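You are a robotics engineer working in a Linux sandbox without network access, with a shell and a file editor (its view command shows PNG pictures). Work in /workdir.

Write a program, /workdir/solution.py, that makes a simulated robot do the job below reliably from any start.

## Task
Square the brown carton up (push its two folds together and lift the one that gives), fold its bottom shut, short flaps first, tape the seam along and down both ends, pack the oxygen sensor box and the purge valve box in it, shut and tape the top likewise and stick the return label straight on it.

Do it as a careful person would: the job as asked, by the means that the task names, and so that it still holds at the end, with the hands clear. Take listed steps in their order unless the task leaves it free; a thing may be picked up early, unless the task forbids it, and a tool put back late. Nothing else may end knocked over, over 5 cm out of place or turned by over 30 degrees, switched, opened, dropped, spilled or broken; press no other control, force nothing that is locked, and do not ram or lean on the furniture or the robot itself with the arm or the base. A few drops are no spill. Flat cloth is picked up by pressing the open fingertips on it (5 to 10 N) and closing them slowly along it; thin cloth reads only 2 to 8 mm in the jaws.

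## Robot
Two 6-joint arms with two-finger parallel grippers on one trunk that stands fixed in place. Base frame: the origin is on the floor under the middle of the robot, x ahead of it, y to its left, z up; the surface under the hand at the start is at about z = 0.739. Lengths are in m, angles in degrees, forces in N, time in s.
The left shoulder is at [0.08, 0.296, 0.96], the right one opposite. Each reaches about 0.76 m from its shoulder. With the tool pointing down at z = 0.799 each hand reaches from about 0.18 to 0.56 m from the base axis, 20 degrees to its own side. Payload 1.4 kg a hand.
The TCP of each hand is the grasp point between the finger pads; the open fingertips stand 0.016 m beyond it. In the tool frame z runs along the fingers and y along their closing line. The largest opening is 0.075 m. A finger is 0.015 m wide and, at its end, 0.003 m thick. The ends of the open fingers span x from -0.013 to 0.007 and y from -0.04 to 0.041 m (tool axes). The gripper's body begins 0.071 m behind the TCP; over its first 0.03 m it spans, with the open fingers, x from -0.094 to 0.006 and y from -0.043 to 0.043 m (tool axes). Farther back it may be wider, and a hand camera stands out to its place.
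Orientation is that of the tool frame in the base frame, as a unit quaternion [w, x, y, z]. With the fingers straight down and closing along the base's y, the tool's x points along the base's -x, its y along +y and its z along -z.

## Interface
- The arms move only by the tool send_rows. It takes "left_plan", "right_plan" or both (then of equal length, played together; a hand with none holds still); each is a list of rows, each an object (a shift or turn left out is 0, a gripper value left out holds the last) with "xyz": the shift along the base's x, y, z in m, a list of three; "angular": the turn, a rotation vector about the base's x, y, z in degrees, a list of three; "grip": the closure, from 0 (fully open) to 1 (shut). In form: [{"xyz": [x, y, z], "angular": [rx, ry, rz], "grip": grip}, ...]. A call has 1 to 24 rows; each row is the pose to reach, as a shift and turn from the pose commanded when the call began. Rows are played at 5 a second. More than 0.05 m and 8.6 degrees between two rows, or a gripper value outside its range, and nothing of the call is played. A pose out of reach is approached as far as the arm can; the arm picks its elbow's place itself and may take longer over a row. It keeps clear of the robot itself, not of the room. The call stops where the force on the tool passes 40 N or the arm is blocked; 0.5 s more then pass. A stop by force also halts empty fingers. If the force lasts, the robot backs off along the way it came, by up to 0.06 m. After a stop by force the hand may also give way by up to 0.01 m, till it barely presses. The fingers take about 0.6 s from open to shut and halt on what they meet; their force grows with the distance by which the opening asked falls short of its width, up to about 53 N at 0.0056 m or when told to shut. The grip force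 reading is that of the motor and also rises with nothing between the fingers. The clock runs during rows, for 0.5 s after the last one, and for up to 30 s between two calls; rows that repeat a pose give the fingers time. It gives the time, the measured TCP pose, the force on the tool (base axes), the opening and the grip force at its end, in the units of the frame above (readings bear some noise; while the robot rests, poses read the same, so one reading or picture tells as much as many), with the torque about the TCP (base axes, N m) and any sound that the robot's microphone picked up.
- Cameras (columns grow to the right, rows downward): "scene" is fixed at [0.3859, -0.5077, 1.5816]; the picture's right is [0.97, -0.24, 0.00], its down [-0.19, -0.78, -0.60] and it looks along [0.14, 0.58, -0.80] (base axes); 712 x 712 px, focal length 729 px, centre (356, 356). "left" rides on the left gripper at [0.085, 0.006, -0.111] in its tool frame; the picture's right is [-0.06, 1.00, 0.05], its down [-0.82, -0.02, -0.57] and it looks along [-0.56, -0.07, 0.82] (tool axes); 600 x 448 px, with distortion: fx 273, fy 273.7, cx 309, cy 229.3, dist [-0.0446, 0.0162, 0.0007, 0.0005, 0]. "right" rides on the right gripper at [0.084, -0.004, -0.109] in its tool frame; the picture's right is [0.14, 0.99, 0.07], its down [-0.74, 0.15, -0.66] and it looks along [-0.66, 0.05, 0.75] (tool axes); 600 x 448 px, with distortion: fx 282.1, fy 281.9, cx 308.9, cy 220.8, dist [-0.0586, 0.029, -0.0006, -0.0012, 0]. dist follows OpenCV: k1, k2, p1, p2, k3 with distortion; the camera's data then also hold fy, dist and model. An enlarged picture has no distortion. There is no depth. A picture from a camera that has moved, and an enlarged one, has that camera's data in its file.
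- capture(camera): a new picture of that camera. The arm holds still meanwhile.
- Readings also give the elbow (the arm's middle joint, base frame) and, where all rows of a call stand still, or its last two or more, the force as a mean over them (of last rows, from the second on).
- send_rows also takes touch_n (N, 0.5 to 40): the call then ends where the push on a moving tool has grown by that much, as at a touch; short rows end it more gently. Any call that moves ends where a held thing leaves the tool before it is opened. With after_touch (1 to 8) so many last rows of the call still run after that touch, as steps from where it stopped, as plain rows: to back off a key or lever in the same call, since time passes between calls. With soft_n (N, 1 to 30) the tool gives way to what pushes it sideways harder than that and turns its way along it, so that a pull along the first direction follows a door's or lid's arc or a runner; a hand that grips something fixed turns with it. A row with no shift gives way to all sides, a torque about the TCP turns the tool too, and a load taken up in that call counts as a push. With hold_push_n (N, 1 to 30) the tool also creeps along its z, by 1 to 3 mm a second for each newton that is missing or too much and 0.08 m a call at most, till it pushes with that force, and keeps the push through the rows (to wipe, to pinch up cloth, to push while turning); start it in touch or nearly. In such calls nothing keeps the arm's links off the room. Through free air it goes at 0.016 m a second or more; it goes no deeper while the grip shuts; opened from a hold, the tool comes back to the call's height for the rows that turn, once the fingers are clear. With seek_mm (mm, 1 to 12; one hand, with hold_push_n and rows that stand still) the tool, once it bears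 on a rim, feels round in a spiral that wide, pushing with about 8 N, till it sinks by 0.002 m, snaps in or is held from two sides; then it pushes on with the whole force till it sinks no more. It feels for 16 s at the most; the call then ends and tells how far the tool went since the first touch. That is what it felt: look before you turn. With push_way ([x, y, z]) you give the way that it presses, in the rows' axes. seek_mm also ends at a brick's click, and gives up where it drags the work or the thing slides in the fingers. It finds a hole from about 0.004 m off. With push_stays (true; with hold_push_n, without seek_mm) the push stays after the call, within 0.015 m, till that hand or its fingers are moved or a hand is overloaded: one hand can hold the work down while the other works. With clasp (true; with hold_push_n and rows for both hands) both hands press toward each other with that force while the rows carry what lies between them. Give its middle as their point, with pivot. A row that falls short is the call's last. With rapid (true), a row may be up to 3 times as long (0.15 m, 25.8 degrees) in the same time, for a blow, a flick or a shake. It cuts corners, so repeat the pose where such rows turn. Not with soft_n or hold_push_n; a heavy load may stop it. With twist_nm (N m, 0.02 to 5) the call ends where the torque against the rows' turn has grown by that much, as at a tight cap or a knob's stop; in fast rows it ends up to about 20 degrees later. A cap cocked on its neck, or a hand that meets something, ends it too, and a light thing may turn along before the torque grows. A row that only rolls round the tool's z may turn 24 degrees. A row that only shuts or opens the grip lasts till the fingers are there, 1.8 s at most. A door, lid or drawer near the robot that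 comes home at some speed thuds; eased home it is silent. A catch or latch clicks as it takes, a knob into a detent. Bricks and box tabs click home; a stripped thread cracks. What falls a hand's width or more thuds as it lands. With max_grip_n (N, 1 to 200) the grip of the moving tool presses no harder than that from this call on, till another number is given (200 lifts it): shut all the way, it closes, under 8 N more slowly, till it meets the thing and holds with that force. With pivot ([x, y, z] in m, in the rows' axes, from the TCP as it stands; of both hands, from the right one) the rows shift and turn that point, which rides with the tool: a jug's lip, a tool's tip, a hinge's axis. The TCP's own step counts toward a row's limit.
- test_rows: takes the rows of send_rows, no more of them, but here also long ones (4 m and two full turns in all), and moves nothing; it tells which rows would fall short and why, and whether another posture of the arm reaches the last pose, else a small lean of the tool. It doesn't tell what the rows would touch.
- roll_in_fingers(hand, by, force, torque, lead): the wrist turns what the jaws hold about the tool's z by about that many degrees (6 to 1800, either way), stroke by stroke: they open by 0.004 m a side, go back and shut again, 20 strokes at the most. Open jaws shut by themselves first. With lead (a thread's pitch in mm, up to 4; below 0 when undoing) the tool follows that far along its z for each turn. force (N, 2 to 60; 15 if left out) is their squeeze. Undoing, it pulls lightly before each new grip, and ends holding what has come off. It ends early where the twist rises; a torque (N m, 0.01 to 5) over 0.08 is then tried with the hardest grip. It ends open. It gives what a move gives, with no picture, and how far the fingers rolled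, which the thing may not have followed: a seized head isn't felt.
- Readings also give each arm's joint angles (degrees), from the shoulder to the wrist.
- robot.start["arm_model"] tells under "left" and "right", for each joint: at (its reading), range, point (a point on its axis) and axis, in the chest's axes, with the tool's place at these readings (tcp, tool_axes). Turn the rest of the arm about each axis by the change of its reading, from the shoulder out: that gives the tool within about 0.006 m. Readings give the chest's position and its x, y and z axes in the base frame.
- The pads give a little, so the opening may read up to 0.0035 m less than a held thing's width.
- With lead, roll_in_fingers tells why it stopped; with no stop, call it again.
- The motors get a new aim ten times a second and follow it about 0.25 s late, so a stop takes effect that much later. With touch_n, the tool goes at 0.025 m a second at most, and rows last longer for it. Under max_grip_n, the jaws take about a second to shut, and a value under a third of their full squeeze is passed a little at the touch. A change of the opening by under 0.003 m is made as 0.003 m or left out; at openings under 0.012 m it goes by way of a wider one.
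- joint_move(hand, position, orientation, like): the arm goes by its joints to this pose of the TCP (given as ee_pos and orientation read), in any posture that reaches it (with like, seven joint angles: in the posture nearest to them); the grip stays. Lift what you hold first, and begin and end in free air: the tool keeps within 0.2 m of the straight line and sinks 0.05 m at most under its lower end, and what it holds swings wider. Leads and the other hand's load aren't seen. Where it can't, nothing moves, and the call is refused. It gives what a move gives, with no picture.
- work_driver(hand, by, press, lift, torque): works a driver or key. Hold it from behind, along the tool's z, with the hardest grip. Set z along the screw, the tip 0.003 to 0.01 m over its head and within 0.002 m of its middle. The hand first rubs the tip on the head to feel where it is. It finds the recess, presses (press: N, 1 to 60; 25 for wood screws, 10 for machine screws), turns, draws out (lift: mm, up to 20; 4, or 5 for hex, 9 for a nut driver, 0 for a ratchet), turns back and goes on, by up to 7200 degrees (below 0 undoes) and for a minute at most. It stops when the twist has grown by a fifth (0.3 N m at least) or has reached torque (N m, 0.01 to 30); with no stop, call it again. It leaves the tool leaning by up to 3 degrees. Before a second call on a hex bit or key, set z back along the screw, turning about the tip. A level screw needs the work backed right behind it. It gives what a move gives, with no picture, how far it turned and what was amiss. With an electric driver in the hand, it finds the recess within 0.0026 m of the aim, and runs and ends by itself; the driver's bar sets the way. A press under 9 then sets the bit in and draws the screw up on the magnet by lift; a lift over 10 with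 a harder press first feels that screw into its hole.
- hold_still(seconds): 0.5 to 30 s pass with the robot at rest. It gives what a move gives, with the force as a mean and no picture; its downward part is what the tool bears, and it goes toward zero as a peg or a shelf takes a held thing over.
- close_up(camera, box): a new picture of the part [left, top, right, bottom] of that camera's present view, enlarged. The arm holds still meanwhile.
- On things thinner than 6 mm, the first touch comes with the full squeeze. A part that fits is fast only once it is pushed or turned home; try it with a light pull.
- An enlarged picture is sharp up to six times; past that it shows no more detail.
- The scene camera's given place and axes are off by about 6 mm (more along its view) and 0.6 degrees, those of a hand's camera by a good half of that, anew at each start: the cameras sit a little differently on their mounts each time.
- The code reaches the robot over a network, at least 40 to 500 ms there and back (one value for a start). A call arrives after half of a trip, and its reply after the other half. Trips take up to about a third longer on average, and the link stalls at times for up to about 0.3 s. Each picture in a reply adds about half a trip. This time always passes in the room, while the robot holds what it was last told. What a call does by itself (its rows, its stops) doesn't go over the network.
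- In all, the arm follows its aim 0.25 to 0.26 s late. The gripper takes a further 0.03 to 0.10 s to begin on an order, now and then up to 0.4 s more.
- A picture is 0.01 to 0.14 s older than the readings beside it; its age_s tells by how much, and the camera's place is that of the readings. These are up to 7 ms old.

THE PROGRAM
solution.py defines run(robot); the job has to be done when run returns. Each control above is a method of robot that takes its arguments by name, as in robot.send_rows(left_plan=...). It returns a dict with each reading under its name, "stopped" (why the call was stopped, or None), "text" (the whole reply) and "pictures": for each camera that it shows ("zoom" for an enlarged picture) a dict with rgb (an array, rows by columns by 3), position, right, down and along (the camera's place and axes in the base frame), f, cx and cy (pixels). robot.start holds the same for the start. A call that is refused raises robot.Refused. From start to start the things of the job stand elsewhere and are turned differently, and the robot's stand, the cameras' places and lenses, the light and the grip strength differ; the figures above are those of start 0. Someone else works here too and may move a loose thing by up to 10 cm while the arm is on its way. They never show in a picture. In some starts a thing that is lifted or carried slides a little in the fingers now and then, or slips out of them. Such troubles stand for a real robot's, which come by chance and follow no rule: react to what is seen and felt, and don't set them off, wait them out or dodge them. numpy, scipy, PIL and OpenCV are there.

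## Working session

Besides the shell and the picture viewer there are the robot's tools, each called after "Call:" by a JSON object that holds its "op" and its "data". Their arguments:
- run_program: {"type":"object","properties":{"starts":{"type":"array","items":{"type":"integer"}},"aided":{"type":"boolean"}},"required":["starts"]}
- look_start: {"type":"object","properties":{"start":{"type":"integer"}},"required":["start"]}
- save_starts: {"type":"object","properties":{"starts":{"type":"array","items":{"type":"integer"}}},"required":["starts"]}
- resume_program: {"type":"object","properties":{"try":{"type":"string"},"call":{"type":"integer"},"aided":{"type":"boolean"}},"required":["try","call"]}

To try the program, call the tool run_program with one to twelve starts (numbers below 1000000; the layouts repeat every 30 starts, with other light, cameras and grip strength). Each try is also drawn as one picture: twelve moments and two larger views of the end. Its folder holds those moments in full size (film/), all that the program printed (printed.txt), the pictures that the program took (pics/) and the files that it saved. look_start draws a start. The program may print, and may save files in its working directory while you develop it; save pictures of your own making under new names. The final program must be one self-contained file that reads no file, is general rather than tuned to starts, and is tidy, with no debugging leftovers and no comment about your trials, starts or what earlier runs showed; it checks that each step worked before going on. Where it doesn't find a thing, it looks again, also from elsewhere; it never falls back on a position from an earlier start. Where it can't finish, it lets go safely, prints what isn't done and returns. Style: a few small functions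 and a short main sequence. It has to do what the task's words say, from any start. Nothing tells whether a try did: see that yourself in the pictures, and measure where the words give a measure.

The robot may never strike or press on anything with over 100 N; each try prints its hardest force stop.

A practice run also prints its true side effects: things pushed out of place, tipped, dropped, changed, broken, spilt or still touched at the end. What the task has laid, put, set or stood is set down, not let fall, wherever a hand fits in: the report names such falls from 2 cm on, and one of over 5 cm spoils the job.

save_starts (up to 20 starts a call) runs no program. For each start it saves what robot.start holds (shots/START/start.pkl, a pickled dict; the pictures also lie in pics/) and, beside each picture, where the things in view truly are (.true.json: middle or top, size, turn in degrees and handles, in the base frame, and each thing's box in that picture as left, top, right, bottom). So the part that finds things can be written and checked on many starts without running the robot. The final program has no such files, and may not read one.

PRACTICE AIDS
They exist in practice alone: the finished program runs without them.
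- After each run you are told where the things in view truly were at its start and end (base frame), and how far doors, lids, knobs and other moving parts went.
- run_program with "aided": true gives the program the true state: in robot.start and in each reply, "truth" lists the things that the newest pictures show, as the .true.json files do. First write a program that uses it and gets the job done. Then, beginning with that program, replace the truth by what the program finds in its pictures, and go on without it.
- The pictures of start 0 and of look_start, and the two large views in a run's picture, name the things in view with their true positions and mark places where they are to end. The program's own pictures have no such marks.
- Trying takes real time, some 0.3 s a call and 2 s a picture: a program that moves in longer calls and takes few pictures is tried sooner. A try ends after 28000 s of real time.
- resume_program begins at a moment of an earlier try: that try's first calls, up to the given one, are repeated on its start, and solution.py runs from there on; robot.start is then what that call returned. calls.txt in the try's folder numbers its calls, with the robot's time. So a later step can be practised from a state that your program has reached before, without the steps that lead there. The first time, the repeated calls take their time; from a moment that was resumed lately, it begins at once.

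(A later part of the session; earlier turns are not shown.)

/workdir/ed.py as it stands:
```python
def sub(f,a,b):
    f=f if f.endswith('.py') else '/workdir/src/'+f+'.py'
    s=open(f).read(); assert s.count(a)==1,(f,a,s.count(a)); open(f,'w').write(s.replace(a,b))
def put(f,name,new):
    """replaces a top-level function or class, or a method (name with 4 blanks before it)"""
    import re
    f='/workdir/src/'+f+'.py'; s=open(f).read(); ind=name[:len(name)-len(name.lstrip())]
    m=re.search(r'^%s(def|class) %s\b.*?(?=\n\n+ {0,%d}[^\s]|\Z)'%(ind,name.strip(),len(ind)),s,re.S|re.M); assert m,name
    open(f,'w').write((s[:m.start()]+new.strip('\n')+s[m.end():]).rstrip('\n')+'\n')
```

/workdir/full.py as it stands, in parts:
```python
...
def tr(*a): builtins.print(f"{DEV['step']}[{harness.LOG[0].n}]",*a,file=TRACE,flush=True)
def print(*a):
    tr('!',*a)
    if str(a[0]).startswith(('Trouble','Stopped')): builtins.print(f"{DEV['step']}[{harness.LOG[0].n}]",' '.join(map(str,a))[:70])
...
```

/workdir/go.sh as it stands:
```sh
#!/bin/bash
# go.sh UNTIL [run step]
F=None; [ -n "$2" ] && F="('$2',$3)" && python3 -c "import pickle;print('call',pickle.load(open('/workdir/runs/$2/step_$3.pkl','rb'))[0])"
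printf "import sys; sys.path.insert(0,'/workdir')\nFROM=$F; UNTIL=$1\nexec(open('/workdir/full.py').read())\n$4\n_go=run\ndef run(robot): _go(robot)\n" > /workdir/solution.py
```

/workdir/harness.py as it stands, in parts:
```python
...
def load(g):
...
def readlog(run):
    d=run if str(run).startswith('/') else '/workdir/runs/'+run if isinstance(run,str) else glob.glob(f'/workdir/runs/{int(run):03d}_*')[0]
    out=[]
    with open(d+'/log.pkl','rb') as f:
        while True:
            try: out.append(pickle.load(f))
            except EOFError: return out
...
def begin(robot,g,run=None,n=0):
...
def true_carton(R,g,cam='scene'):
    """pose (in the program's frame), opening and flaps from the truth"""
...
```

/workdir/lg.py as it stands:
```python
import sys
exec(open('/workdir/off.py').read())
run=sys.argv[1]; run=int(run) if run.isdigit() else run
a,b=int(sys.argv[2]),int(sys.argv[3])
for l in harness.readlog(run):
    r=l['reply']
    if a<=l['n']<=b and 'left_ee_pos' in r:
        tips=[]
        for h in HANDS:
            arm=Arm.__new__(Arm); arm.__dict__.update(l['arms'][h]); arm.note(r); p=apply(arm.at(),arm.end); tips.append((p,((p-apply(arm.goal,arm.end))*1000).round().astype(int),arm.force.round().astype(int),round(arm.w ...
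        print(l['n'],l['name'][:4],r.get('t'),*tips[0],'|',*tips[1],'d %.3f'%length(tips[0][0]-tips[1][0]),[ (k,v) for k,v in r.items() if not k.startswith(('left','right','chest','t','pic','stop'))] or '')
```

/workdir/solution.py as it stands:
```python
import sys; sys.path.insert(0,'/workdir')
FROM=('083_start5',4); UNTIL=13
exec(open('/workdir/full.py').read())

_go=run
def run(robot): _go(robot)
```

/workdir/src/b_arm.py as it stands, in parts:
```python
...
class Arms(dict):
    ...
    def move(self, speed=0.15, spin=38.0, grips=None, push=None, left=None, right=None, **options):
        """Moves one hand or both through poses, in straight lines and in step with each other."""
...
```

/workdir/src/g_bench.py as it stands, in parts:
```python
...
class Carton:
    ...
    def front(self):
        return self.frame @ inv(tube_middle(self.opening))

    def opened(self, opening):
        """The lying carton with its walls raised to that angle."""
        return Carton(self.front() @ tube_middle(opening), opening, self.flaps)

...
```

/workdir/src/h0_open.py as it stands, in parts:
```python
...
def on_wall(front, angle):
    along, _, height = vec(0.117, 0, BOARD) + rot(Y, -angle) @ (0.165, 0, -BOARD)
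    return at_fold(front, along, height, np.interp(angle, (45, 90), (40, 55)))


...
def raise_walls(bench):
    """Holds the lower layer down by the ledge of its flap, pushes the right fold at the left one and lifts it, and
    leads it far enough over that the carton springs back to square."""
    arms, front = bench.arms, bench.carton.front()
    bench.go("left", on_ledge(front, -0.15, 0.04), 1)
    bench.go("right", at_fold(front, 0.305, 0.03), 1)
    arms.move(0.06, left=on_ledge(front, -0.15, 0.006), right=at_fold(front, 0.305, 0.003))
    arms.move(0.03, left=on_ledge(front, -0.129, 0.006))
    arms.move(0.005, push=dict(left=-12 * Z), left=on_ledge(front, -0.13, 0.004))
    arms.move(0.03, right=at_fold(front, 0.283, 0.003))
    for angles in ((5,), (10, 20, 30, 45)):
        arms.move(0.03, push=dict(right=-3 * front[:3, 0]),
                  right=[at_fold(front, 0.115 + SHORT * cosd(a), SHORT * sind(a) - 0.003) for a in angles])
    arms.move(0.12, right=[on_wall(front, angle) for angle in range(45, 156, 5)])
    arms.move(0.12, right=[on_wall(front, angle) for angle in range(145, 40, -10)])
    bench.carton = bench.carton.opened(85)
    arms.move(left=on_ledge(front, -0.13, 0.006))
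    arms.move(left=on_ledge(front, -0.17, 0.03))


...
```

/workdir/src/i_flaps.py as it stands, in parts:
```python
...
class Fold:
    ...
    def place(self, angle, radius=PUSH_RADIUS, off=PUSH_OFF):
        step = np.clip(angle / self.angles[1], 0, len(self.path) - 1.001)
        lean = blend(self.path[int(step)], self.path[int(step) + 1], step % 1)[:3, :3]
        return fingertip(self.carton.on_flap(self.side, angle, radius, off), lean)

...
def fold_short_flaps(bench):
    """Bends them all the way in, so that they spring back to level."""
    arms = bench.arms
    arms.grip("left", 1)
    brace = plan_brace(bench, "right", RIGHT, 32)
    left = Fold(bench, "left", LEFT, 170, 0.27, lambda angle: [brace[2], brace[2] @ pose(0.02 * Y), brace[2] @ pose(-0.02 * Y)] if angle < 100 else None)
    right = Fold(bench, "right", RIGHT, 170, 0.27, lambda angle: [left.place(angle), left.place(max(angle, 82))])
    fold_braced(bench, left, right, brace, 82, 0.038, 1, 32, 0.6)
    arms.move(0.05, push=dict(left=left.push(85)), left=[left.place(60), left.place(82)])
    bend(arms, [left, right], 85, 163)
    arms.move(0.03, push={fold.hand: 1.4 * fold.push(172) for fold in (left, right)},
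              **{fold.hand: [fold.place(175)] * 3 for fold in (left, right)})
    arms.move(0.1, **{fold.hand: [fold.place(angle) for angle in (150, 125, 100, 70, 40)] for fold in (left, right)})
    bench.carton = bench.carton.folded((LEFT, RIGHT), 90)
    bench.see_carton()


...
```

```bash
cd /workdir && head -32 runs/085_start5/trace.txt | cut -c1-170; python3 lg.py 085_start5 110 118
```

```text
4[97] STEP folding the bottom's short flaps
4[98] . fold_short_flaps:97 off 1 0 0, 0 0 0 op 67 fl 0 0 1 0 | 1 1 0 F 2 -3 2 ; 0 0 0 F 2 -1 1 
4[98] cost Fold right 1.16
4[99] . go:105<approach:31 off 1 0 0, 0 0 0 op 67 fl 0 0 1 0 | 0 -1 2 F 2 -3 3 ; 0 0 0 F 2 0 0 
4[100] . approach:32<fold_braced:78 off 1 0 0, 0 0 0 op 67 fl 0 0 1 0 | 2 1 1 F 1 -1 2 ; 0 0 0 F 2 -2 1 
4[101] . go:105<fold_braced:79 off 1 0 0, 0 0 0 op 67 fl 0 0 1 0 | 2 1 1 F 1 1 1 ; 1 -1 1 F -4 -2 -3 
4[102] . fold_braced:80<fold_short_flaps:101 off 1 0 0, 0 0 0 op 67 fl 0 0 1 0 | 2 1 1 F 0 0 1 ; 1 -1 0 F 7 1 2 
4[103] . fold_braced:81<fold_short_flaps:101 off 2 -1 0, 0 0 0 op 67 fl 0 0 1 0 | 2 1 1 F 1 -1 1 ; 1 -1 -1 F 3 2 1 
4[104] . fold_braced:82<fold_short_flaps:101 off -16 0 0, 0 0 7 op 84 fl 0 30 -1 0 | 2 1 1 F 1 0 1 ; -4 6 0 F 4 4 5 
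4[105] . fold_braced:83<fold_short_flaps:101 off -16 0 0, 0 0 7 op 84 fl 0 30 -1 6 | 0 3 -2 F -2 2 -1 ; -4 5 0 F 3 1 3 
4[106] . bend:49<fold_braced:84 off -16 -1 0, 0 0 7 op 84 fl 0 30 -1 9 | -1 3 -2 F -3 4 -1 ; -4 6 0 F 2 1 3 
4[107] . bend:49<fold_braced:84 off -16 -2 0, 0 0 8 op 83 fl 0 30 -1 13 | 0 2 0 F -3 4 0 ; -4 6 0 F 2 0 2 
4[108] . bend:49<fold_braced:84 off -18 -4 0, 0 0 9 op 82 fl -1 30 -2 21 | 2 -1 4 F -5 6 0 ; -4 7 0 F 3 -1 3 
4[109] . bend:49<fold_braced:84 off -17 -7 0, 0 0 9 op 82 fl -2 30 -2 26 | 1 0 3 F -3 4 0 ; -4 7 -1 F 3 0 3 
4[110] . bend:49<fold_braced:84 off -17 -7 0, 0 0 9 op 82 fl -3 30 -2 33 | 1 1 4 F -4 5 2 ; -4 6 -1 F 3 2 4 
4[111] . bend:49<fold_braced:84 off -17 -7 0, 0 0 9 op 82 fl -4 30 -2 40 | 1 1 7 F -3 5 3 ; -3 6 -1 F 5 0 3 
4[112] . bend:49<fold_braced:84 off -17 -7 0, 0 0 9 op 82 fl -7 30 -2 49 | 4 -2 13 F -4 4 8 ; -3 4 -1 F 4 -1 2 
4[113] . bend:49<fold_braced:84 off -17 -7 0, 0 0 9 op 82 fl -7 30 -2 50 | 6 -5 16 F 1 0 6 ; -2 3 0 F 3 0 3 
4[114] . bend:49<fold_braced:84 off -17 -7 0, 0 0 9 op 82 fl -8 30 -2 54 | 9 -9 26 F -1 1 8 ; -2 2 0 F 2 -3 1 
4[115] . bend:49<fold_braced:84 off -17 -7 0, 0 0 9 op 82 fl -9 31 -2 55 | 12 -13 32 F -1 0 8 ; -1 1 -1 F -1 -5 0 
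4[116] . bend:49<fold_braced:84 off -17 -7 0, 0 0 9 op 82 fl -9 31 -2 55 | 15 -16 39 F 1 0 9 ; -1 0 0 F 1 -4 2 
4[117] . bend:49<fold_braced:84 off -16 -5 0, 0 0 9 op 82 fl -9 31 -3 56 | 18 -19 45 F 0 1 10 ; 0 1 -1 F 0 -5 0 
4[118] . bend:49<fold_braced:84 off -16 -5 0, 0 0 9 op 82 fl -10 31 -3 56 | 21 -22 50 F -1 0 10 ; 0 1 -1 F 2 -4 2 
4[118] ! Trouble: a flap did not fold
4[119] . let_go:24 off -16 -5 0, 0 0 9 op 82 fl -9 31 -3 56 | 21 -20 50 F 1 -1 5 ; 0 1 -1 F 2 -3 1 
4[120] . let_go:31 off -17 -6 0, 0 0 9 op 81 fl -10 31 -3 56 | 26 -14 50 F 1 0 5 ; 0 1 -1 F 2 -4 2 
4[121] . let_go:32 off -18 -3 0, 0 0 9 op 81 fl -3 31 -3 32 | 3 -2 5 F 2 -1 0 ; -1 3 -1 F 2 -2 3 
4[122] . let_go:24 off -18 -3 0, 0 0 9 op 81 fl -3 31 -3 32 | 3 -2 5 F 1 -2 -1 ; -1 3 -1 F 3 2 2 
4[123] . let_go:31 off -24 4 0, 0 0 10 op 82 fl -3 16 -1 32 | 3 -2 5 F 2 -2 0 ; -1 2 -1 F 0 0 -1 
4[124] . let_go:32 off -24 4 0, 0 0 10 op 82 fl -3 16 -1 32 | 3 -2 5 F 2 -1 1 ; 0 0 0 F 0 0 -1 
4[125] . go:105<withdraw:114 off -24 4 0, 0 0 10 op 82 fl -3 16 -1 32 | 0 -1 0 F -1 -2 -2 ; 0 0 0 F 1 0 -2 
4[126] . go:105<withdraw:114 off -24 4 0, 0 0 10 op 82 fl -3 16 -1 32 | 0 -1 0 F -2 -2 -1 ; -2 -1 0 F -2 1 -2 
110 send 206.4 [ 0.38  -0.016  0.975] [1 1 4] [-4  5  2] 0.0 | [ 0.479 -0.157  0.967] [-4  6 -1] [3 2 4] 0.003 d 0.173 
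111 send 207.3 [ 0.384 -0.022  0.969] [1 1 7] [-3  5  3] 0.0 | [ 0.479 -0.158  0.967] [-3  6 -1] [5 0 3] 0.003 d 0.166 
112 send 208.3 [ 0.387 -0.028  0.963] [ 4 -2 13] [-4  4  8] 0.0 | [ 0.479 -0.159  0.967] [-3  4 -1] [ 4 -1  2] 0.003 d 0.160 
113 send 209.1 [ 0.388 -0.028  0.962] [ 6 -5 16] [1 0 6] 0.0 | [ 0.479 -0.159  0.967] [-2  3  0] [3 0 3] 0.003 d 0.160 
114 send 210.1 [ 0.389 -0.03   0.957] [ 9 -9 26] [-1  1  8] 0.0 | [ 0.479 -0.159  0.967] [-2  2  0] [ 2 -3  1] 0.003 d 0.158 
115 send 210.9 [ 0.39  -0.03   0.957] [ 12 -13  32] [-1  0  8] 0.0 | [ 0.48  -0.159  0.967] [-1  1 -1] [-1 -5  0] 0.003 d 0.157 
116 send 211.7 [ 0.389 -0.03   0.956] [ 15 -16  39] [1 0 9] 0.0 | [ 0.479 -0.159  0.967] [-1  0  0] [ 1 -4  2] 0.003 d 0.157 
117 send 212.5 [ 0.39  -0.029  0.955] [ 18 -19  45] [ 0  1 10] 0.0 | [ 0.48  -0.157  0.966] [ 0  1 -1] [ 0 -5  0] 0.003 d 0.156 
118 send 213.3 [ 0.39  -0.029  0.955] [ 21 -22  50] [-1  0 10] 0.0 | [ 0.48  -0.157  0.966] [ 0  1 -1] [ 2 -4  2] 0.003 d 0.156 
```

```bash
cd /workdir && cat > tmp/t1.py <<'E'
import harness,glob,numpy as np
for d in sorted(glob.glob('runs/*/log.pkl')):
    try: L=harness.readlog(d.split('/')[1])
    except Exception as e: continue
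    W=[]
    for l in L:
        t=l['reply'].get('truth'); t=t and (t['things'] if isinstance(t,dict) else t)
        w=[x['now'] for x in t or [] if x['name'] in('brown carton right wall','brown carton left wall')]
        if w: W.append((l['n'],w[0],np.round(l['reply'].get('right_wrist_force',0))))
    if W and max(w[1] for w in W)>100:
        k=int(np.argmax([w[1] for w in W])); s=' '.join('%d:%.0f%s'%(w[0],w[1],w[2] if w[1]>120 else '') for w in W[max(0,k-1):k+7])
        if s!=globals().get('last'): print(d[5:16],s)
        last=s
E
python3 tmp/t1.py
```

```text
018_start0/ 66:115 67:118 68:118 69:74 70:74 71:74 72:74 73:74
019_start0/ 61:123[ 0. -1.  2.] 62:135[ -8. -17.  12.] 63:135[ -6. -16.  13.] 64:1350 65:84 66:84 67:84 68:133[ 3. -2.  2.]
083_start5/ 72:46 73:135[-1. -5. 11.] 74:1350 75:75 76:75 77:75 78:75 79:75
```

```bash
cd /workdir && cat runs/019_start0/solution.py | tail -40; cat runs/019_start0/printed.txt | cut -c1-200 | tail -30; cat > tmp/t1.py <<'E'
import harness,glob,numpy as np
L=harness.readlog('019_start0')
for l in L[55:]:
    t=l['reply'].get('truth'); t=t and (t['things'] if isinstance(t,dict) else t)
    w=[(x['now'],x['centre']) for x in t or [] if x['name'] in('brown carton right wall','brown carton left wall')]
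    print(l['n'],l['name'],l['reply'].get('t'),w[:1],l['reply'].get('right_wrist_force'))
E
python3 tmp/t1.py
```

```text
import sys; sys.path.insert(0,'/workdir')
import harness,dev,time,pickle; harness.load(globals()); from harness import state,mark
def tip(p,R): return pose(vec(*p)-R@FINGER_END,R)
def run(robot):
    R,A=harness.begin(robot,globals(),'017_start0',45); C=R.mem['C']
    def rep(tag,cam='scene'):
        print(' ',*[f"{(apply(inv(C)@A[h].at(),FINGER_END)*1000).round()} {A[h].force}" for h in HANDS[1:]],end=''); R.capture(camera=cam); print(tag,[R.fresh[n]['now'] for n in R.fresh if n.endswith('t wall')],R.fresh.get('brown carton',{}).get('tilt'))
    RR=aim([-sind(55),0,-cosd(55)],-Y)
    def Q(a,off=0.0035,r=0.165): return C@tip((0.117+r*cosd(a)+off*sind(a),-0.035,0.0035+r*sind(a)-off*cosd(a)),RR)
    a0=45
    for a1,a2,hold in ((92,5,0.5),(92,5,20),(120,10,0.5),(150,20,0.5),(170,20,0.5)):
        A.move(0.12,right=[Q(a) for a in np.arange(a0,a1+1,5)]); R.hold_still(seconds=hold); rep(a1)
        A.move(0.12,right=[Q(a) for a in np.arange(a1,a2-1,-5)]); rep(f'back {a2}'); a0=a2
  [123. -34. 172.] [ 3.7 -2.6  1.4]92 [87.8] 0
  [284. -34.  22.] [-3.4  1.4  1.3]back 5 [7.6, 7.6] 0
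  [124. -33. 172.] [ 3.5 -0.9  0. ]92 [87.6] 0
  [283. -33.  22.] [-2.1  0.9  1.4]back 5 [7.7, 7.7] 0
  [ 37. -34. 154.] [ 0.6 -1.1  3. ]120 [117.7] 0
  [280. -35.  30.] [-3.4  2.1  1.8]back 10 [43.8, 43.8] 0
  [ -5. -35. 123.] [ -7.5 -16.8  12.2]150 [135.0] 0
  [273. -35.  58.] [-3.2  1.8  0.6]back 20 [84.0] 0
  [-28. -44. 121.] [-10.7 -25.8  22.3]170 [135.0] 6
  [273. -34.  58.] [-2.4  1.8  1. ]back 20 [91.8] 0
56 send_rows 101.4 [(117.7, [0.464, -0.08, 0.819])] [0.6, -1.1, 3.0]
57 hold_still 102.5 [(117.7, [0.464, -0.08, 0.819])] [0.3, -0.6, 2.1]
58 capture None [(117.7, [0.464, -0.08, 0.819])] None
59 send_rows 108.1 [(43.8, [0.461, -0.181, 0.8])] [-3.4, 2.1, 1.8]
60 capture None [(43.8, [0.461, -0.181, 0.8])] None
61 send_rows 113.8 [(123.4, [0.464, -0.073, 0.815])] [0.3, -1.0, 1.9]
62 send_rows 115.5 [(135.0, [0.465, -0.058, 0.804])] [-7.5, -16.8, 12.2]
63 hold_still 116.6 [(135.0, [0.465, -0.058, 0.804])] [-6.2, -16.0, 13.2]
64 capture None [(135.0, [0.465, -0.058, 0.804])] None
65 send_rows 122.3 [(84.0, [0.463, -0.128, 0.827])] [-3.1, 1.6, 1.3]
66 send_rows 123.5 [(84.0, [0.463, -0.128, 0.827])] [-3.2, 1.8, 0.6]
67 capture None [(84.0, [0.463, -0.128, 0.827])] None
68 send_rows 129.4 [(133.0, [0.465, -0.061, 0.806])] [2.8, -1.5, 2.0]
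69 send_rows 131.4 [(135.0, [0.458, -0.037, 0.809])] [-10.7, -25.8, 22.3]
70 hold_still 132.6 [(135.0, [0.458, -0.036, 0.809])] [-10.6, -22.8, 22.1]
71 capture None [(135.0, [0.457, -0.036, 0.809])] None
72 send_rows 138.3 [(91.8, [0.458, -0.097, 0.828])] [-2.3, 1.4, -0.4]
73 send_rows 140.4 [(91.8, [0.458, -0.097, 0.828])] [-2.4, 1.8, 1.0]
74 capture None [(91.8, [0.458, -0.097, 0.828])] None
```

```bash
cd /workdir && cat > solution.py <<'E'
import sys; sys.path.insert(0,'/workdir')
import harness,dev,time,pickle; harness.load(globals())
def run(robot):
    R,A=harness.begin(robot,globals(),'083_start5',71)
    c=Carton(*harness.true_carton(R,globals(),None)); front=c.front()
    def rep(tag):
        t=Carton(*harness.true_carton(R,globals(),None)); print(tag,A.reply['t'],'%.1f'%t.opening,(1000*(t.front()-front)[:3,3]).round(),A['right'].force)
    for a1,hold in ((141,0),(141,3),(141,6),(141,15),(141,0),(147,0)):
        A.move(0.12,right=[on_wall(front,a) for a in np.linspace(50,a1,10)])
        if hold: R.hold_still(seconds=hold)
        rep(f'{a1} {hold}')
        A.move(0.12,right=[on_wall(front,a) for a in np.linspace(a1,50,10)]); rep('   back')
E
```

```text
(no output)
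```

Call:
{"op": "resume_program", "data": {"try": "083_start5", "call": 71, "aided": true}}

```text
start 5: the program ran to its end; ended at 217 s after 15 calls; force stops 0; side effects: none; picture: runs/086_start5/film.png
truly, at the start (base frame, m): brown carton middle [0.525, -0.103, 0.734], turned -85.0 degrees; oxygen sensor box middle [0.386, 0.105, 0.75], turned 95.0 degrees; brown carton inside top [0.481, -0.106, 0.821], turned -85.0 degrees; purge valve box middle [0.492, 0.252, 0.753], turned 134.0 degrees; return label middle [0.642, 0.203, 0.807], turned -101.0 degrees; brown carton left bottom flap middle [0.433, -0.075, 0.741], turned to 0.0 degrees (shut 90.0, open 0.0); brown carton front bottom flap middle [0.432, -0.111, 0.734], turned to 0.0 degrees (shut 90.0, open 0.0); brown carton back bottom flap middle [0.447, -0.28, 0.744], turned to 0.0 degrees (shut 90.0, open 0.0); brown carton left wall middle [0.522, -0.068, 0.741], turned to 2.0 degrees (shut 90.0, open 0.0); brown carton right bottom flap middle [0.454, -0.315, 0.737], turned to -0.0 degrees (shut 90.0, open 0.0); brown carton back wall middle [0.54, -0.272, 0.744], turned to 178.0 degrees (shut 90.0, open 0.0); brown carton right wall middle [0.543, -0.307, 0.737], turned to 2.0 degrees (shut 90.0, open 0.0); brown carton left top flap middle [0.612, -0.06, 0.741], turned to 0.0 degrees (shut 90.0, open 0.0); brown carton front top flap middle [0.619, -0.094, 0.734], turned to 0.0 degrees (shut 90.0, open 0.0); label feeder middle [0.668, 0.198, 0.77], turned -101.0 degrees; brown carton back top flap middle [0.634, -0.263, 0.744], turned to 0.0 degrees (shut 90.0, open 0.0)
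truly, at the end (base frame, m): brown carton middle [0.506, -0.055, 0.734], turned -93.0 degrees; oxygen sensor box middle [0.408, 0.349, 0.75], turned -138.0 degrees; brown carton inside top [0.461, -0.053, 0.821], turned -93.0 degrees; purge valve box middle [0.492, 0.252, 0.753], turned 134.0 degrees; return label middle [0.642, 0.203, 0.807], turned -101.0 degrees; brown carton front bottom flap middle [0.412, -0.05, 0.734], turned to 0.1 degrees (shut 90.0, open 0.0); brown carton right bottom flap middle [0.41, -0.167, 0.821], turned to 0.0 degrees (shut 90.0, open 0.0); brown carton right wall middle [0.5, -0.171, 0.821], turned to 93.4 degrees (shut 90.0, open 0.0); brown carton back bottom flap middle [0.412, -0.04, 0.907], turned to 0.0 degrees (shut 90.0, open 0.0); brown carton right top flap middle [0.59, -0.175, 0.821], turned to 0.0 degrees (shut 90.0, open 0.0); brown carton left bottom flap middle [0.422, 0.076, 0.821], turned to 0.0 degrees (shut 90.0, open 0.0); brown carton back wall middle [0.506, -0.044, 0.907], turned to 86.6 degrees (shut 90.0, open 0.0); brown carton left wall middle [0.512, 0.072, 0.821], turned to 93.4 degrees (shut 90.0, open 0.0); brown carton front top flap middle [0.599, -0.059, 0.734], turned to 0.0 degrees (shut 90.0, open 0.0); red tape gun middle [0.481, -0.612, 0.761], turned 26.0 degrees; brown carton back top flap middle [0.6, -0.049, 0.907], turned to 0.0 degrees (shut 90.0, open 0.0)
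truly, parts that move: brown carton left bottom flap turns from 90 (shut) to 0 (open) degrees: 0 at the start, 0 to 0.1 on the way, 0 at the end; brown carton front bottom flap turns from 90 (shut) to 0 (open) degrees: 0 at the start, 0 to 0.1 on the way, 0.1 at the end; brown carton back bottom flap turns from 90 (shut) to 0 (open) degrees: 0 at the start, 0 to 0 on the way, 0 at the end; brown carton left wall turns from 90 (shut) to 0 (open) degrees: 2 at the start, 2 to 135 on the way, 93.4 at the end; brown carton right bottom flap turns from 90 (shut) to 0 (open) degrees: -0 at the start, -0 to -0 on the way, 0 at the end; brown carton back wall turns from 90 (shut) to 0 (open) degrees: 178 at the start, 45 to 178 on the way, 86.6 at the end; brown carton right wall turns from 90 (shut) to 0 (open) degrees: 2 at the start, 2 to 135 on the way, 93.4 at the end; brown carton left top flap turns from 90 (shut) to 0 (open) degrees: 0 at the start, 0 to 0 on the way, -0 at the end
141 0 142.2 135.0 [ 0.  2. -0.] [-2.  -5.8  6. ]
   back 146.6 71.9 [ 0.  2. -0.] [-4.9  3.5 -0.4]
141 3 151.1 135.0 [ 1.  3. -0.] [-4.3 -7.2  6.2]
   back 159.1 89.2 [ 1.  3. -0.] [-1.3  0.5  0.2]
141 6 163.5 135.0 [ 1.  5. -0.] [-0.6 -5.2  4.8]
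   back 174.5 93.1 [ 1.  5. -0.] [-6.1  2.6 -0.1]
141 15 178.9 135.0 [ 3. 15. -0.] [-3.8 -2.6  4.8]
   back 198.9 93.4 [ 3. 15. -0.] [-4.5  2.3  0. ]
141 0 203.4 135.0 [ 3. 21. -0.] [ 0.4 -0.9  1.5]
   back 207.8 93.4 [ 4. 21. -0.] [-0.3 -0.5 -0.8]
147 0 212.2 135.0 [ 7. 35. -0.] [-0.5 -0.4  2.6]
   back 216.6 93.4 [ 7. 35. -0.] [-3.5  1.9  0.6]
```

```bash
cd /workdir && python3 - <<'E'
from ed import *
sub('h0_open','''    arms.move(0.12, right=[on_wall(front, angle) for angle in range(45, 156, 5)])
    arms.move(0.12, right=[on_wall(front, angle) for angle in range(145, 40, -10)])
    bench.carton = bench.carton.opened(85)''','''    arms.move(0.12, right=[on_wall(front, angle) for angle in range(50, 141, 6)])
    arms.robot.hold_still(seconds=9)
    arms.move(0.12, right=[on_wall(front, angle) for angle in range(135, 40, -10)])
    bench.carton = bench.carton.opened(90)''')
sub('h0_open','leads it far enough over that the carton springs back to square.','holds it well past upright until the creases have set, so that the carton springs back to square.')
sub('i_flaps','''[fold.place(175)] * 3 for fold in (left, right)})
''','''[fold.place(175)] * 3 for fold in (left, right)})
    arms.robot.hold_still(seconds=6)
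''')
E
./go.sh 13; cat > tr.sh <<'E'
#!/bin/bash
# tr.sh run [from to]: events of a run, or its calls from..to
f=$(ls -d /workdir/runs/$1*/ | tail -1)trace.txt
if [ -z "$2" ]; then grep -v '\] \. \|Done:' $f | cut -c1-150; else awk -F'[][]' -v a=$2 -v b=$3 '$2>=a && $2<=b' $f | sed -E 's/^[0-9]+\[([0-9]+)\] (\. )?/\1 /; s/<[a-z_]+:/</' | cut -c1-170; fi
E
chmod +x tr.sh
```

```text
(no output)
```

Call:
{"op": "run_program", "data": {"starts": [5,2,3], "aided": true}}

```text
start 5: the program ran to its end; ended at 846 s after 420 calls; force stops 0; side effects: none; picture: runs/087_start5/film.png
truly, at the start (base frame, m): brown carton middle [0.525, -0.103, 0.734], turned -85.0 degrees; oxygen sensor box middle [0.386, 0.105, 0.75], turned 95.0 degrees; brown carton inside top [0.481, -0.106, 0.821], turned -85.0 degrees; purge valve box middle [0.492, 0.252, 0.753], turned 134.0 degrees; return label middle [0.642, 0.203, 0.807], turned -101.0 degrees; brown carton left bottom flap middle [0.433, -0.075, 0.741], turned to 0.0 degrees (shut 90.0, open 0.0); brown carton front bottom flap middle [0.432, -0.111, 0.734], turned to 0.0 degrees (shut 90.0, open 0.0); brown carton back bottom flap middle [0.447, -0.28, 0.744], turned to 0.0 degrees (shut 90.0, open 0.0); brown carton left wall middle [0.522, -0.068, 0.741], turned to 2.0 degrees (shut 90.0, open 0.0); brown carton right bottom flap middle [0.454, -0.315, 0.737], turned to -0.0 degrees (shut 90.0, open 0.0); brown carton back wall middle [0.54, -0.272, 0.744], turned to 178.0 degrees (shut 90.0, open 0.0); brown carton right wall middle [0.543, -0.307, 0.737], turned to 2.0 degrees (shut 90.0, open 0.0); brown carton left top flap middle [0.612, -0.06, 0.741], turned to 0.0 degrees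 (shut 90.0, open 0.0); brown carton front top flap middle [0.619, -0.094, 0.734], turned to 0.0 degrees (shut 90.0, open 0.0); label feeder middle [0.668, 0.198, 0.77], turned -101.0 degrees; brown carton back top flap middle [0.634, -0.263, 0.744], turned to 0.0 degrees (shut 90.0, open 0.0)
truly, at the end (base frame, m): brown carton middle [0.58, 0.134, 0.873], turned -17.0 degrees; oxygen sensor box middle [0.408, 0.35, 0.75], turned -135.0 degrees; brown carton inside top [0.566, 0.089, 0.787], turned -17.0 degrees; purge valve box middle [0.492, 0.252, 0.753], turned 134.0 degrees; return label middle [0.642, 0.203, 0.807], turned -101.0 degrees; brown carton left top flap middle [0.43, 0.051, 0.899], turned to -1.1 degrees (shut 90.0, open 0.0); brown carton left wall middle [0.445, 0.099, 0.824], turned to 87.7 degrees (shut 90.0, open 0.0); brown carton left bottom flap middle [0.493, 0.109, 0.793], turned to 101.0 degrees (shut 90.0, open 0.0); brown carton back top flap middle [0.529, -0.056, 0.854], turned to 1.0 degrees (shut 90.0, open 0.0); brown carton front top flap middle [0.565, 0.084, 0.951], turned to -0.4 degrees (shut 90.0, open 0.0); brown carton back wall middle [0.544, -0.006, 0.776], turned to 92.3 degrees (shut 90.0, open 0.0); brown carton front bottom flap middle [0.584, 0.148, 0.79], turned to 52.5 degrees (shut 90.0, open 0.0); brown carton back bottom flap middle [0.565, 0.062, 0.734], turned to 56.1 degrees (shut 90.0, open 0.0)
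truly, parts that move: brown carton left bottom flap turns from 90 (shut) to 0 (open) degrees: 0 at the start, 0 to 172 on the way, 101 at the end; brown carton front bottom flap turns from 90 (shut) to 0 (open) degrees: 0 at the start, -3.6 to 90.6 on the way, 52.5 at the end; brown carton back bottom flap turns from 90 (shut) to 0 (open) degrees: 0 at the start, -5 to 90.6 on the way, 56.1 at the end; brown carton left wall turns from 90 (shut) to 0 (open) degrees: 2 at the start, 2 to 135 on the way, 87.7 at the end; brown carton right bottom flap turns from 90 (shut) to 0 (open) degrees: -0 at the start, -0 to 170.5 on the way, 100.9 at the end; brown carton back wall turns from 90 (shut) to 0 (open) degrees: 178 at the start, 45 to 178 on the way, 92.3 at the end; brown carton right wall turns from 90 (shut) to 0 (open) degrees: 2 at the start, 2 to 135 on the way, 87.7 at the end; brown carton left top flap turns from 90 (shut) to 0 (open) degrees: 0 at the start, -1.1 to 4.3 on the way, -1.1 at the end
4[117] Trouble: a flap did not fold
4[178] Trouble: a flap did not fold
6[398] Trouble: the carton is not to be seen
6[420] Stopped: the carton is not to be seen. Not done: turning the carton ov
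calls 420 1229 s real

start 2: the program ran to its end; ended at 529 s after 249 calls; force stops 0; side effects: ship carton right bottom is still touched; picture: runs/087_start2/film.png
truly, at the start (base frame, m): oxygen sensor box middle [0.313, 0.187, 0.749], turned -132.0 degrees; brown carton inside top [0.392, -0.187, 0.819], turned -49.0 degrees; purge valve box middle [0.474, 0.08, 0.752], turned 61.0 degrees; return label middle [0.586, 0.07, 0.806], turned -68.0 degrees; brown carton left bottom flap middle [0.335, -0.19, 0.739], turned to 0.0 degrees (shut 90.0, open 0.0); brown carton front bottom flap middle [0.355, -0.219, 0.732], turned to 0.0 degrees (shut 90.0, open 0.0); brown carton left wall middle [0.403, -0.131, 0.739], turned to 2.0 degrees (shut 90.0, open 0.0); brown carton left top flap middle [0.471, -0.072, 0.739], turned to 0.0 degrees (shut 90.0, open 0.0); brown carton front top flap middle [0.497, -0.096, 0.732], turned to 0.0 degrees (shut 90.0, open 0.0); brown carton back bottom flap middle [0.466, -0.348, 0.742], turned to 0.0 degrees (shut 90.0, open 0.0); brown carton back wall middle [0.537, -0.286, 0.742], turned to 178.0 degrees (shut 90.0, open 0.0); brown carton right bottom flap middle [0.491, -0.372, 0.735], turned to -0.0 degrees (shut 90.0, open 0.0); brown carton back top flap middle [0.608, -0.225, 0.742], turned to 0.0 degrees (shut 90.0, open 0.0)
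truly, at the end (base frame, m): brown carton middle [0.287, -0.049, 0.867], turned -57.0 degrees; oxygen sensor box middle [0.313, 0.187, 0.749], turned -132.0 degrees; brown carton inside top [0.36, -0.002, 0.911], turned -57.0 degrees; return label middle [0.586, 0.07, 0.806], turned -68.0 degrees; brown carton right wall middle [0.429, -0.107, 0.867], turned to 87.4 degrees (shut 90.0, open 0.0); brown carton back wall middle [0.437, 0.039, 0.867], turned to 92.6 degrees (shut 90.0, open 0.0); brown carton left bottom flap middle [0.315, 0.065, 0.935], turned to 59.9 degrees (shut 90.0, open 0.0); brown carton front bottom flap middle [0.287, -0.049, 0.961], turned to -0.0 degrees (shut 90.0, open 0.0); brown carton back bottom flap middle [0.436, 0.039, 0.961], turned to 0.9 degrees (shut 90.0, open 0.0); brown carton right bottom flap middle [0.425, -0.101, 0.956], turned to 9.7 degrees (shut 90.0, open 0.0); brown carton right top flap middle [0.429, -0.107, 0.777], turned to 0.1 degrees (shut 90.0, open 0.0); brown carton left wall middle [0.296, 0.097, 0.867], turned to 87.4 degrees (shut 90.0, open 0.0); brown carton front top flap middle [0.288, -0.049, 0.773], turned to 1.3 degrees (shut 90.0, open 0.0); brown carton back top flap middle [0.436, 0.039, 0.773], turned to 0.9 degrees (shut 90.0, open 0.0); brown carton left top flap middle [0.296, 0.097, 0.777], turned to -0.1 degrees (shut 90.0, open 0.0); label feeder middle [0.61, 0.08, 0.768], turned -68.0 degrees
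truly, parts that move: brown carton left bottom flap turns from 90 (shut) to 0 (open) degrees: 0 at the start, 0 to 105.3 on the way, 59.9 at the end; brown carton front bottom flap turns from 90 (shut) to 0 (open) degrees: 0 at the start, 0 to 0.2 on the way, -0 at the end; brown carton left wall turns from 90 (shut) to 0 (open) degrees: 2 at the start, 2 to 135 on the way, 87.4 at the end; brown carton left top flap turns from 90 (shut) to 0 (open) degrees: 0 at the start, -0.1 to 0 on the way, -0.1 at the end; brown carton front top flap turns from 90 (shut) to 0 (open) degrees: 0 at the start, 0 to 3.3 on the way, 1.3 at the end; brown carton back bottom flap turns from 90 (shut) to 0 (open) degrees: 0 at the start, -4.4 to 1.1 on the way, 0.9 at the end; brown carton back wall turns from 90 (shut) to 0 (open) degrees: 178 at the start, 45 to 178 on the way, 92.6 at the end; brown carton right bottom flap turns from 90 (shut) to 0 (open) degrees: -0 at the start, -0.1 to 31.4 on the way, 9.7 at the end
2[84] Trouble: the carton did not stay open
2[132] Trouble: the carton did not stay open
4[246] Trouble: out of reach
4[249] Stopped: out of reach. Not done: folding the bottom's short flaps, shu
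calls 249 680 s real

start 3: the program ran to its end; ended at 153 s after 75 calls; force stops 0; side effects: none; picture: runs/087_start3/film.png
truly, at the start (base frame, m): brown carton middle [0.403, -0.101, 0.739], turned -103.0 degrees; oxygen sensor box middle [0.353, 0.163, 0.755], turned -123.0 degrees; brown carton inside top [0.359, -0.091, 0.826], turned -103.0 degrees; purge valve box middle [0.474, 0.072, 0.758], turned -15.0 degrees; return label middle [0.609, -0.046, 0.812], turned -111.0 degrees; brown carton back bottom flap middle [0.274, -0.246, 0.749], turned to 0.0 degrees (shut 90.0, open 0.0); brown carton back wall middle [0.365, -0.266, 0.749], turned to 178.0 degrees (shut 90.0, open 0.0); brown carton front bottom flap middle [0.311, -0.08, 0.739], turned to 0.0 degrees (shut 90.0, open 0.0); brown carton left bottom flap middle [0.323, -0.046, 0.746], turned to 0.0 degrees (shut 90.0, open 0.0); brown carton right wall middle [0.357, -0.301, 0.742], turned to 2.0 degrees (shut 90.0, open 0.0); brown carton left wall middle [0.41, -0.066, 0.746], turned to 2.0 degrees (shut 90.0, open 0.0); brown carton back top flap middle [0.457, -0.287, 0.749], turned to 0.0 degrees (shut 90.0, open 0.0); brown carton front top flap middle [0.494, -0.121, 0.739], turned to 0.0 degrees (shut 90.0, open 0.0); brown carton left top flap middle [0.498, -0.086, 0.746], turned to 0.0 degrees (shut 90.0, open 0.0)
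truly, at the end (base frame, m): oxygen sensor box middle [0.392, 0.206, 0.755], turned -179.0 degrees; brown carton inside top [0.359, -0.08, 0.826], turned -93.0 degrees; purge valve box middle [0.532, 0.231, 0.758], turned -84.0 degrees; return label middle [0.609, -0.046, 0.812], turned -111.0 degrees; brown carton front bottom flap middle [0.31, -0.077, 0.739], turned to 0.0 degrees (shut 90.0, open 0.0); brown carton left bottom flap middle [0.316, -0.042, 0.746], turned to 0.0 degrees (shut 90.0, open 0.0); brown carton back bottom flap middle [0.301, -0.247, 0.749], turned to 0.0 degrees (shut 90.0, open 0.0); brown carton left wall middle [0.405, -0.047, 0.746], turned to 2.0 degrees (shut 90.0, open 0.0); brown carton back wall middle [0.394, -0.252, 0.749], turned to 178.0 degrees (shut 90.0, open 0.0); brown carton front top flap middle [0.497, -0.087, 0.739], turned to 0.0 degrees (shut 90.0, open 0.0); brown carton left top flap middle [0.495, -0.052, 0.746], turned to 0.0 degrees (shut 90.0, open 0.0); brown carton back top flap middle [0.488, -0.257, 0.749], turned to 0.0 degrees (shut 90.0, open 0.0); red tape gun middle [0.37, -0.655, 0.766], turned 22.0 degrees; label feeder middle [0.634, -0.056, 0.775], turned -111.0 degrees; leaflet middle [0.736, -0.412, 0.87], turned -108.0 degrees
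truly, parts that move: brown carton back bottom flap turns from 90 (shut) to 0 (open) degrees: 0 at the start, 0 to 0 on the way, 0 at the end; brown carton back wall turns from 90 (shut) to 0 (open) degrees: 178 at the start, 178 to 178 on the way, 178 at the end; brown carton front bottom flap turns from 90 (shut) to 0 (open) degrees: 0 at the start, 0 to 0 on the way, 0 at the end; brown carton left bottom flap turns from 90 (shut) to 0 (open) degrees: 0 at the start, 0 to 0 on the way, 0 at the end; brown carton right wall turns from 90 (shut) to 0 (open) degrees: 2 at the start, 2 to 2 on the way, 2 at the end; brown carton left wall turns from 90 (shut) to 0 (open) degrees: 2 at the start, 2 to 2 on the way, 2 at the end; brown carton back top flap turns from 90 (shut) to 0 (open) degrees: 0 at the start, 0 to 0 on the way, 0 at the end; brown carton front top flap turns from 90 (shut) to 0 (open) degrees: 0 at the start, 0 to 0 on the way, 0 at the end
2[72] Trouble: out of reach
2[75] Stopped: out of reach. Not done: squaring the carton up, standing it o
calls 75 179 s real
```

```bash
cd /workdir && ./tr.sh 087_start3 | tail -12; ./tr.sh 087_start3 66 75; echo; ./tr.sh 087_start2 | awk -F'[][]' '$2>30 && $2<200'
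```

```text
0[26] found blue 0.88 blue off -2 -1 1, -1 tilt 0
0[35] cost free_place [  0.54   0.24 -83.29] 0.70
0[37] found green 0.89 green off -1 1 0, -1 tilt 0
1[46] STEP laying the tape gun ready
1[48] found gun 0.73 gun off 13 1 -5, 0 tilt 0
2[56] STEP squaring the carton up
2[61] seen 0.89 off 0 -1 0, 0 0 0 op 2 fl 0 0 0 0 / 2 fl 0 0 0 0
2[71] seen 0.89 off 0 0 0, 0 0 0 op 2 fl 0 0 0 0 / 2 fl 0 0 0 0
2[72] ! [72] left hand out of reach, approached as far as the arm can row 13 (row 13: the arm would meet the robot's body; short by 0.005 m and 1.0 de
2[72] ! Trouble: out of reach
2[75] ! [75] left hand out of reach, approached as far as the arm can row 1 (row 1: the arm would meet the robot's body; short by 0.039 m and 1.0 degr
2[75] ! Stopped: out of reach. Not done: squaring the carton up, standing it on its end, folding the bottom's short flaps, shutting and taping the bot
66 slide_carton:17<65 off 12 12 0, 0 0 7 op 2 fl 0 0 0 0 | -4 -14 2 F 3 -5 6 ; -38 -12 6 F -7 -2 10 
67 slide_carton:18<65 off 15 16 0, 0 0 10 op 2 fl 0 0 0 0 | 0 -1 1 F -1 1 -1 ; 0 -2 1 F -1 0 -1 
68 go:105<127 off -18 -13 1, 0 0 -5 op 2 fl 0 0 0 0 | 0 0 1 F -3 4 -5 ; 0 -1 1 F 0 0 -2 
70 go:105<127 off -18 -13 1, 0 0 -5 op 2 fl 0 0 0 0 | 0 0 1 F 0 0 -1 ; 0 0 -1 F 1 0 0 
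71 seen 0.89 off 0 0 0, 0 0 0 op 2 fl 0 0 0 0 / 2 fl 0 0 0 0
72 ! [72] left hand out of reach, approached as far as the arm can row 13 (row 13: the arm would meet the robot's body; short by 0.005 m and 1.0 degrees)
72 go:105<45 off 0 0 0, 0 0 0 op 2 fl 0 0 0 0 | 5 2 1 F 0 4 0 ; 1 0 -1 F 1 -1 0 
72 ! Trouble: out of reach
73 let_go:24 off 0 0 0, 0 0 0 op 2 fl 0 0 0 0 | 0 -2 0 F -1 6 0 ; 1 0 -1 F 1 -2 0 
74 let_go:31 off 0 0 0, 0 0 0 op 2 fl 0 0 0 0 | 0 -3 -1 F 0 3 0 ; 1 0 -1 F 2 -1 -1 
75 ! [75] left hand out of reach, approached as far as the arm can row 1 (row 1: the arm would meet the robot's body; short by 0.039 m and 1.0 degrees)
75 let_go:32 off 0 0 0, 0 0 0 op 2 fl 0 0 0 0 | 20 -4 -56 F 0 3 1 ; 1 0 -1 F 1 -2 0 
75 ! Stopped: out of reach. Not done: squaring the carton up, standing it on its end, folding the bottom's short flaps, shutting and taping the bottom, turning the carton

1[36] STEP laying the tape gun ready
1[36] cost way<reach_for right 19/20  spare 1  1.49
1[39] found gun 0.87 gun off 7 2 3, 1 tilt 0
2[47] STEP squaring the carton up
2[52] seen 0.96 off 0 0 1, 0 0 0 op 2 fl 0 0 0 0 / 2 fl 0 0 0 0
2[63] seen 0.96 off -1 0 1, 0 0 0 op 2 fl 0 0 0 0 / 2 fl 0 0 0 0
2[63] cost way<raise_walls left 12/13  spare 3  1.03
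2[65] cost way<raise_walls right 13/24  spare -1  1.95
2[73] ! clamp r 0mm 8deg
2[75] ! clamp r 0mm 8deg
2[78] cost way<look left 3/11  spare -1  1.90
2[81] cost way<look right 0/24  spare 4  0.81
2[84] seen 0.96 off 0 0 1, 0 0 0 op 2 fl 0 0 0 0 / 2 fl 0 0 0 0
2[84] ! Trouble: the carton did not stay open
2[99] seen 0.96 off 0 1 1, 0 0 0 op 2 fl 0 0 0 0 / 2 fl 0 0 0 0
2[104] seen 0.91 off 0 0 1, 0 0 0 op 2 fl 0 0 0 0 / 2 fl 0 0 0 0
2[115] seen 0.94 off -1 0 1, 0 0 0 op 2 fl 0 0 0 0 / 1 fl 0 0 0 0
2[132] seen 0.96 off 0 1 1, 0 0 0 op 2 fl 0 0 0 0 / 2 fl 0 0 0 0
2[132] ! Trouble: the carton did not stay open
2[146] seen 0.97 off -1 1 1, 0 0 0 op 2 fl 0 0 0 0 / 1 fl 0 0 0 0
2[151] seen 0.95 off 0 1 1, 0 0 0 op 2 fl 0 0 0 0 / 1 fl 0 0 0 0
2[162] seen 0.92 off 0 2 1, 0 0 0 op 2 fl 0 0 0 0 / 1 fl 0 0 0 0
2[180] seen 0.79 off -2 2 0, 0 0 0 op 92 fl 0 0 0 0 / 92 fl 0 0 0 0
3[180] STEP standing it on its end
3[192] seen 0.72 off -1 4 0, 0 0 0 op 85 fl 0 0 1 0 / 85 fl 0 0 0 0
4[192] STEP folding the bottom's short flaps
4[193] cost Fold right 1.12
```

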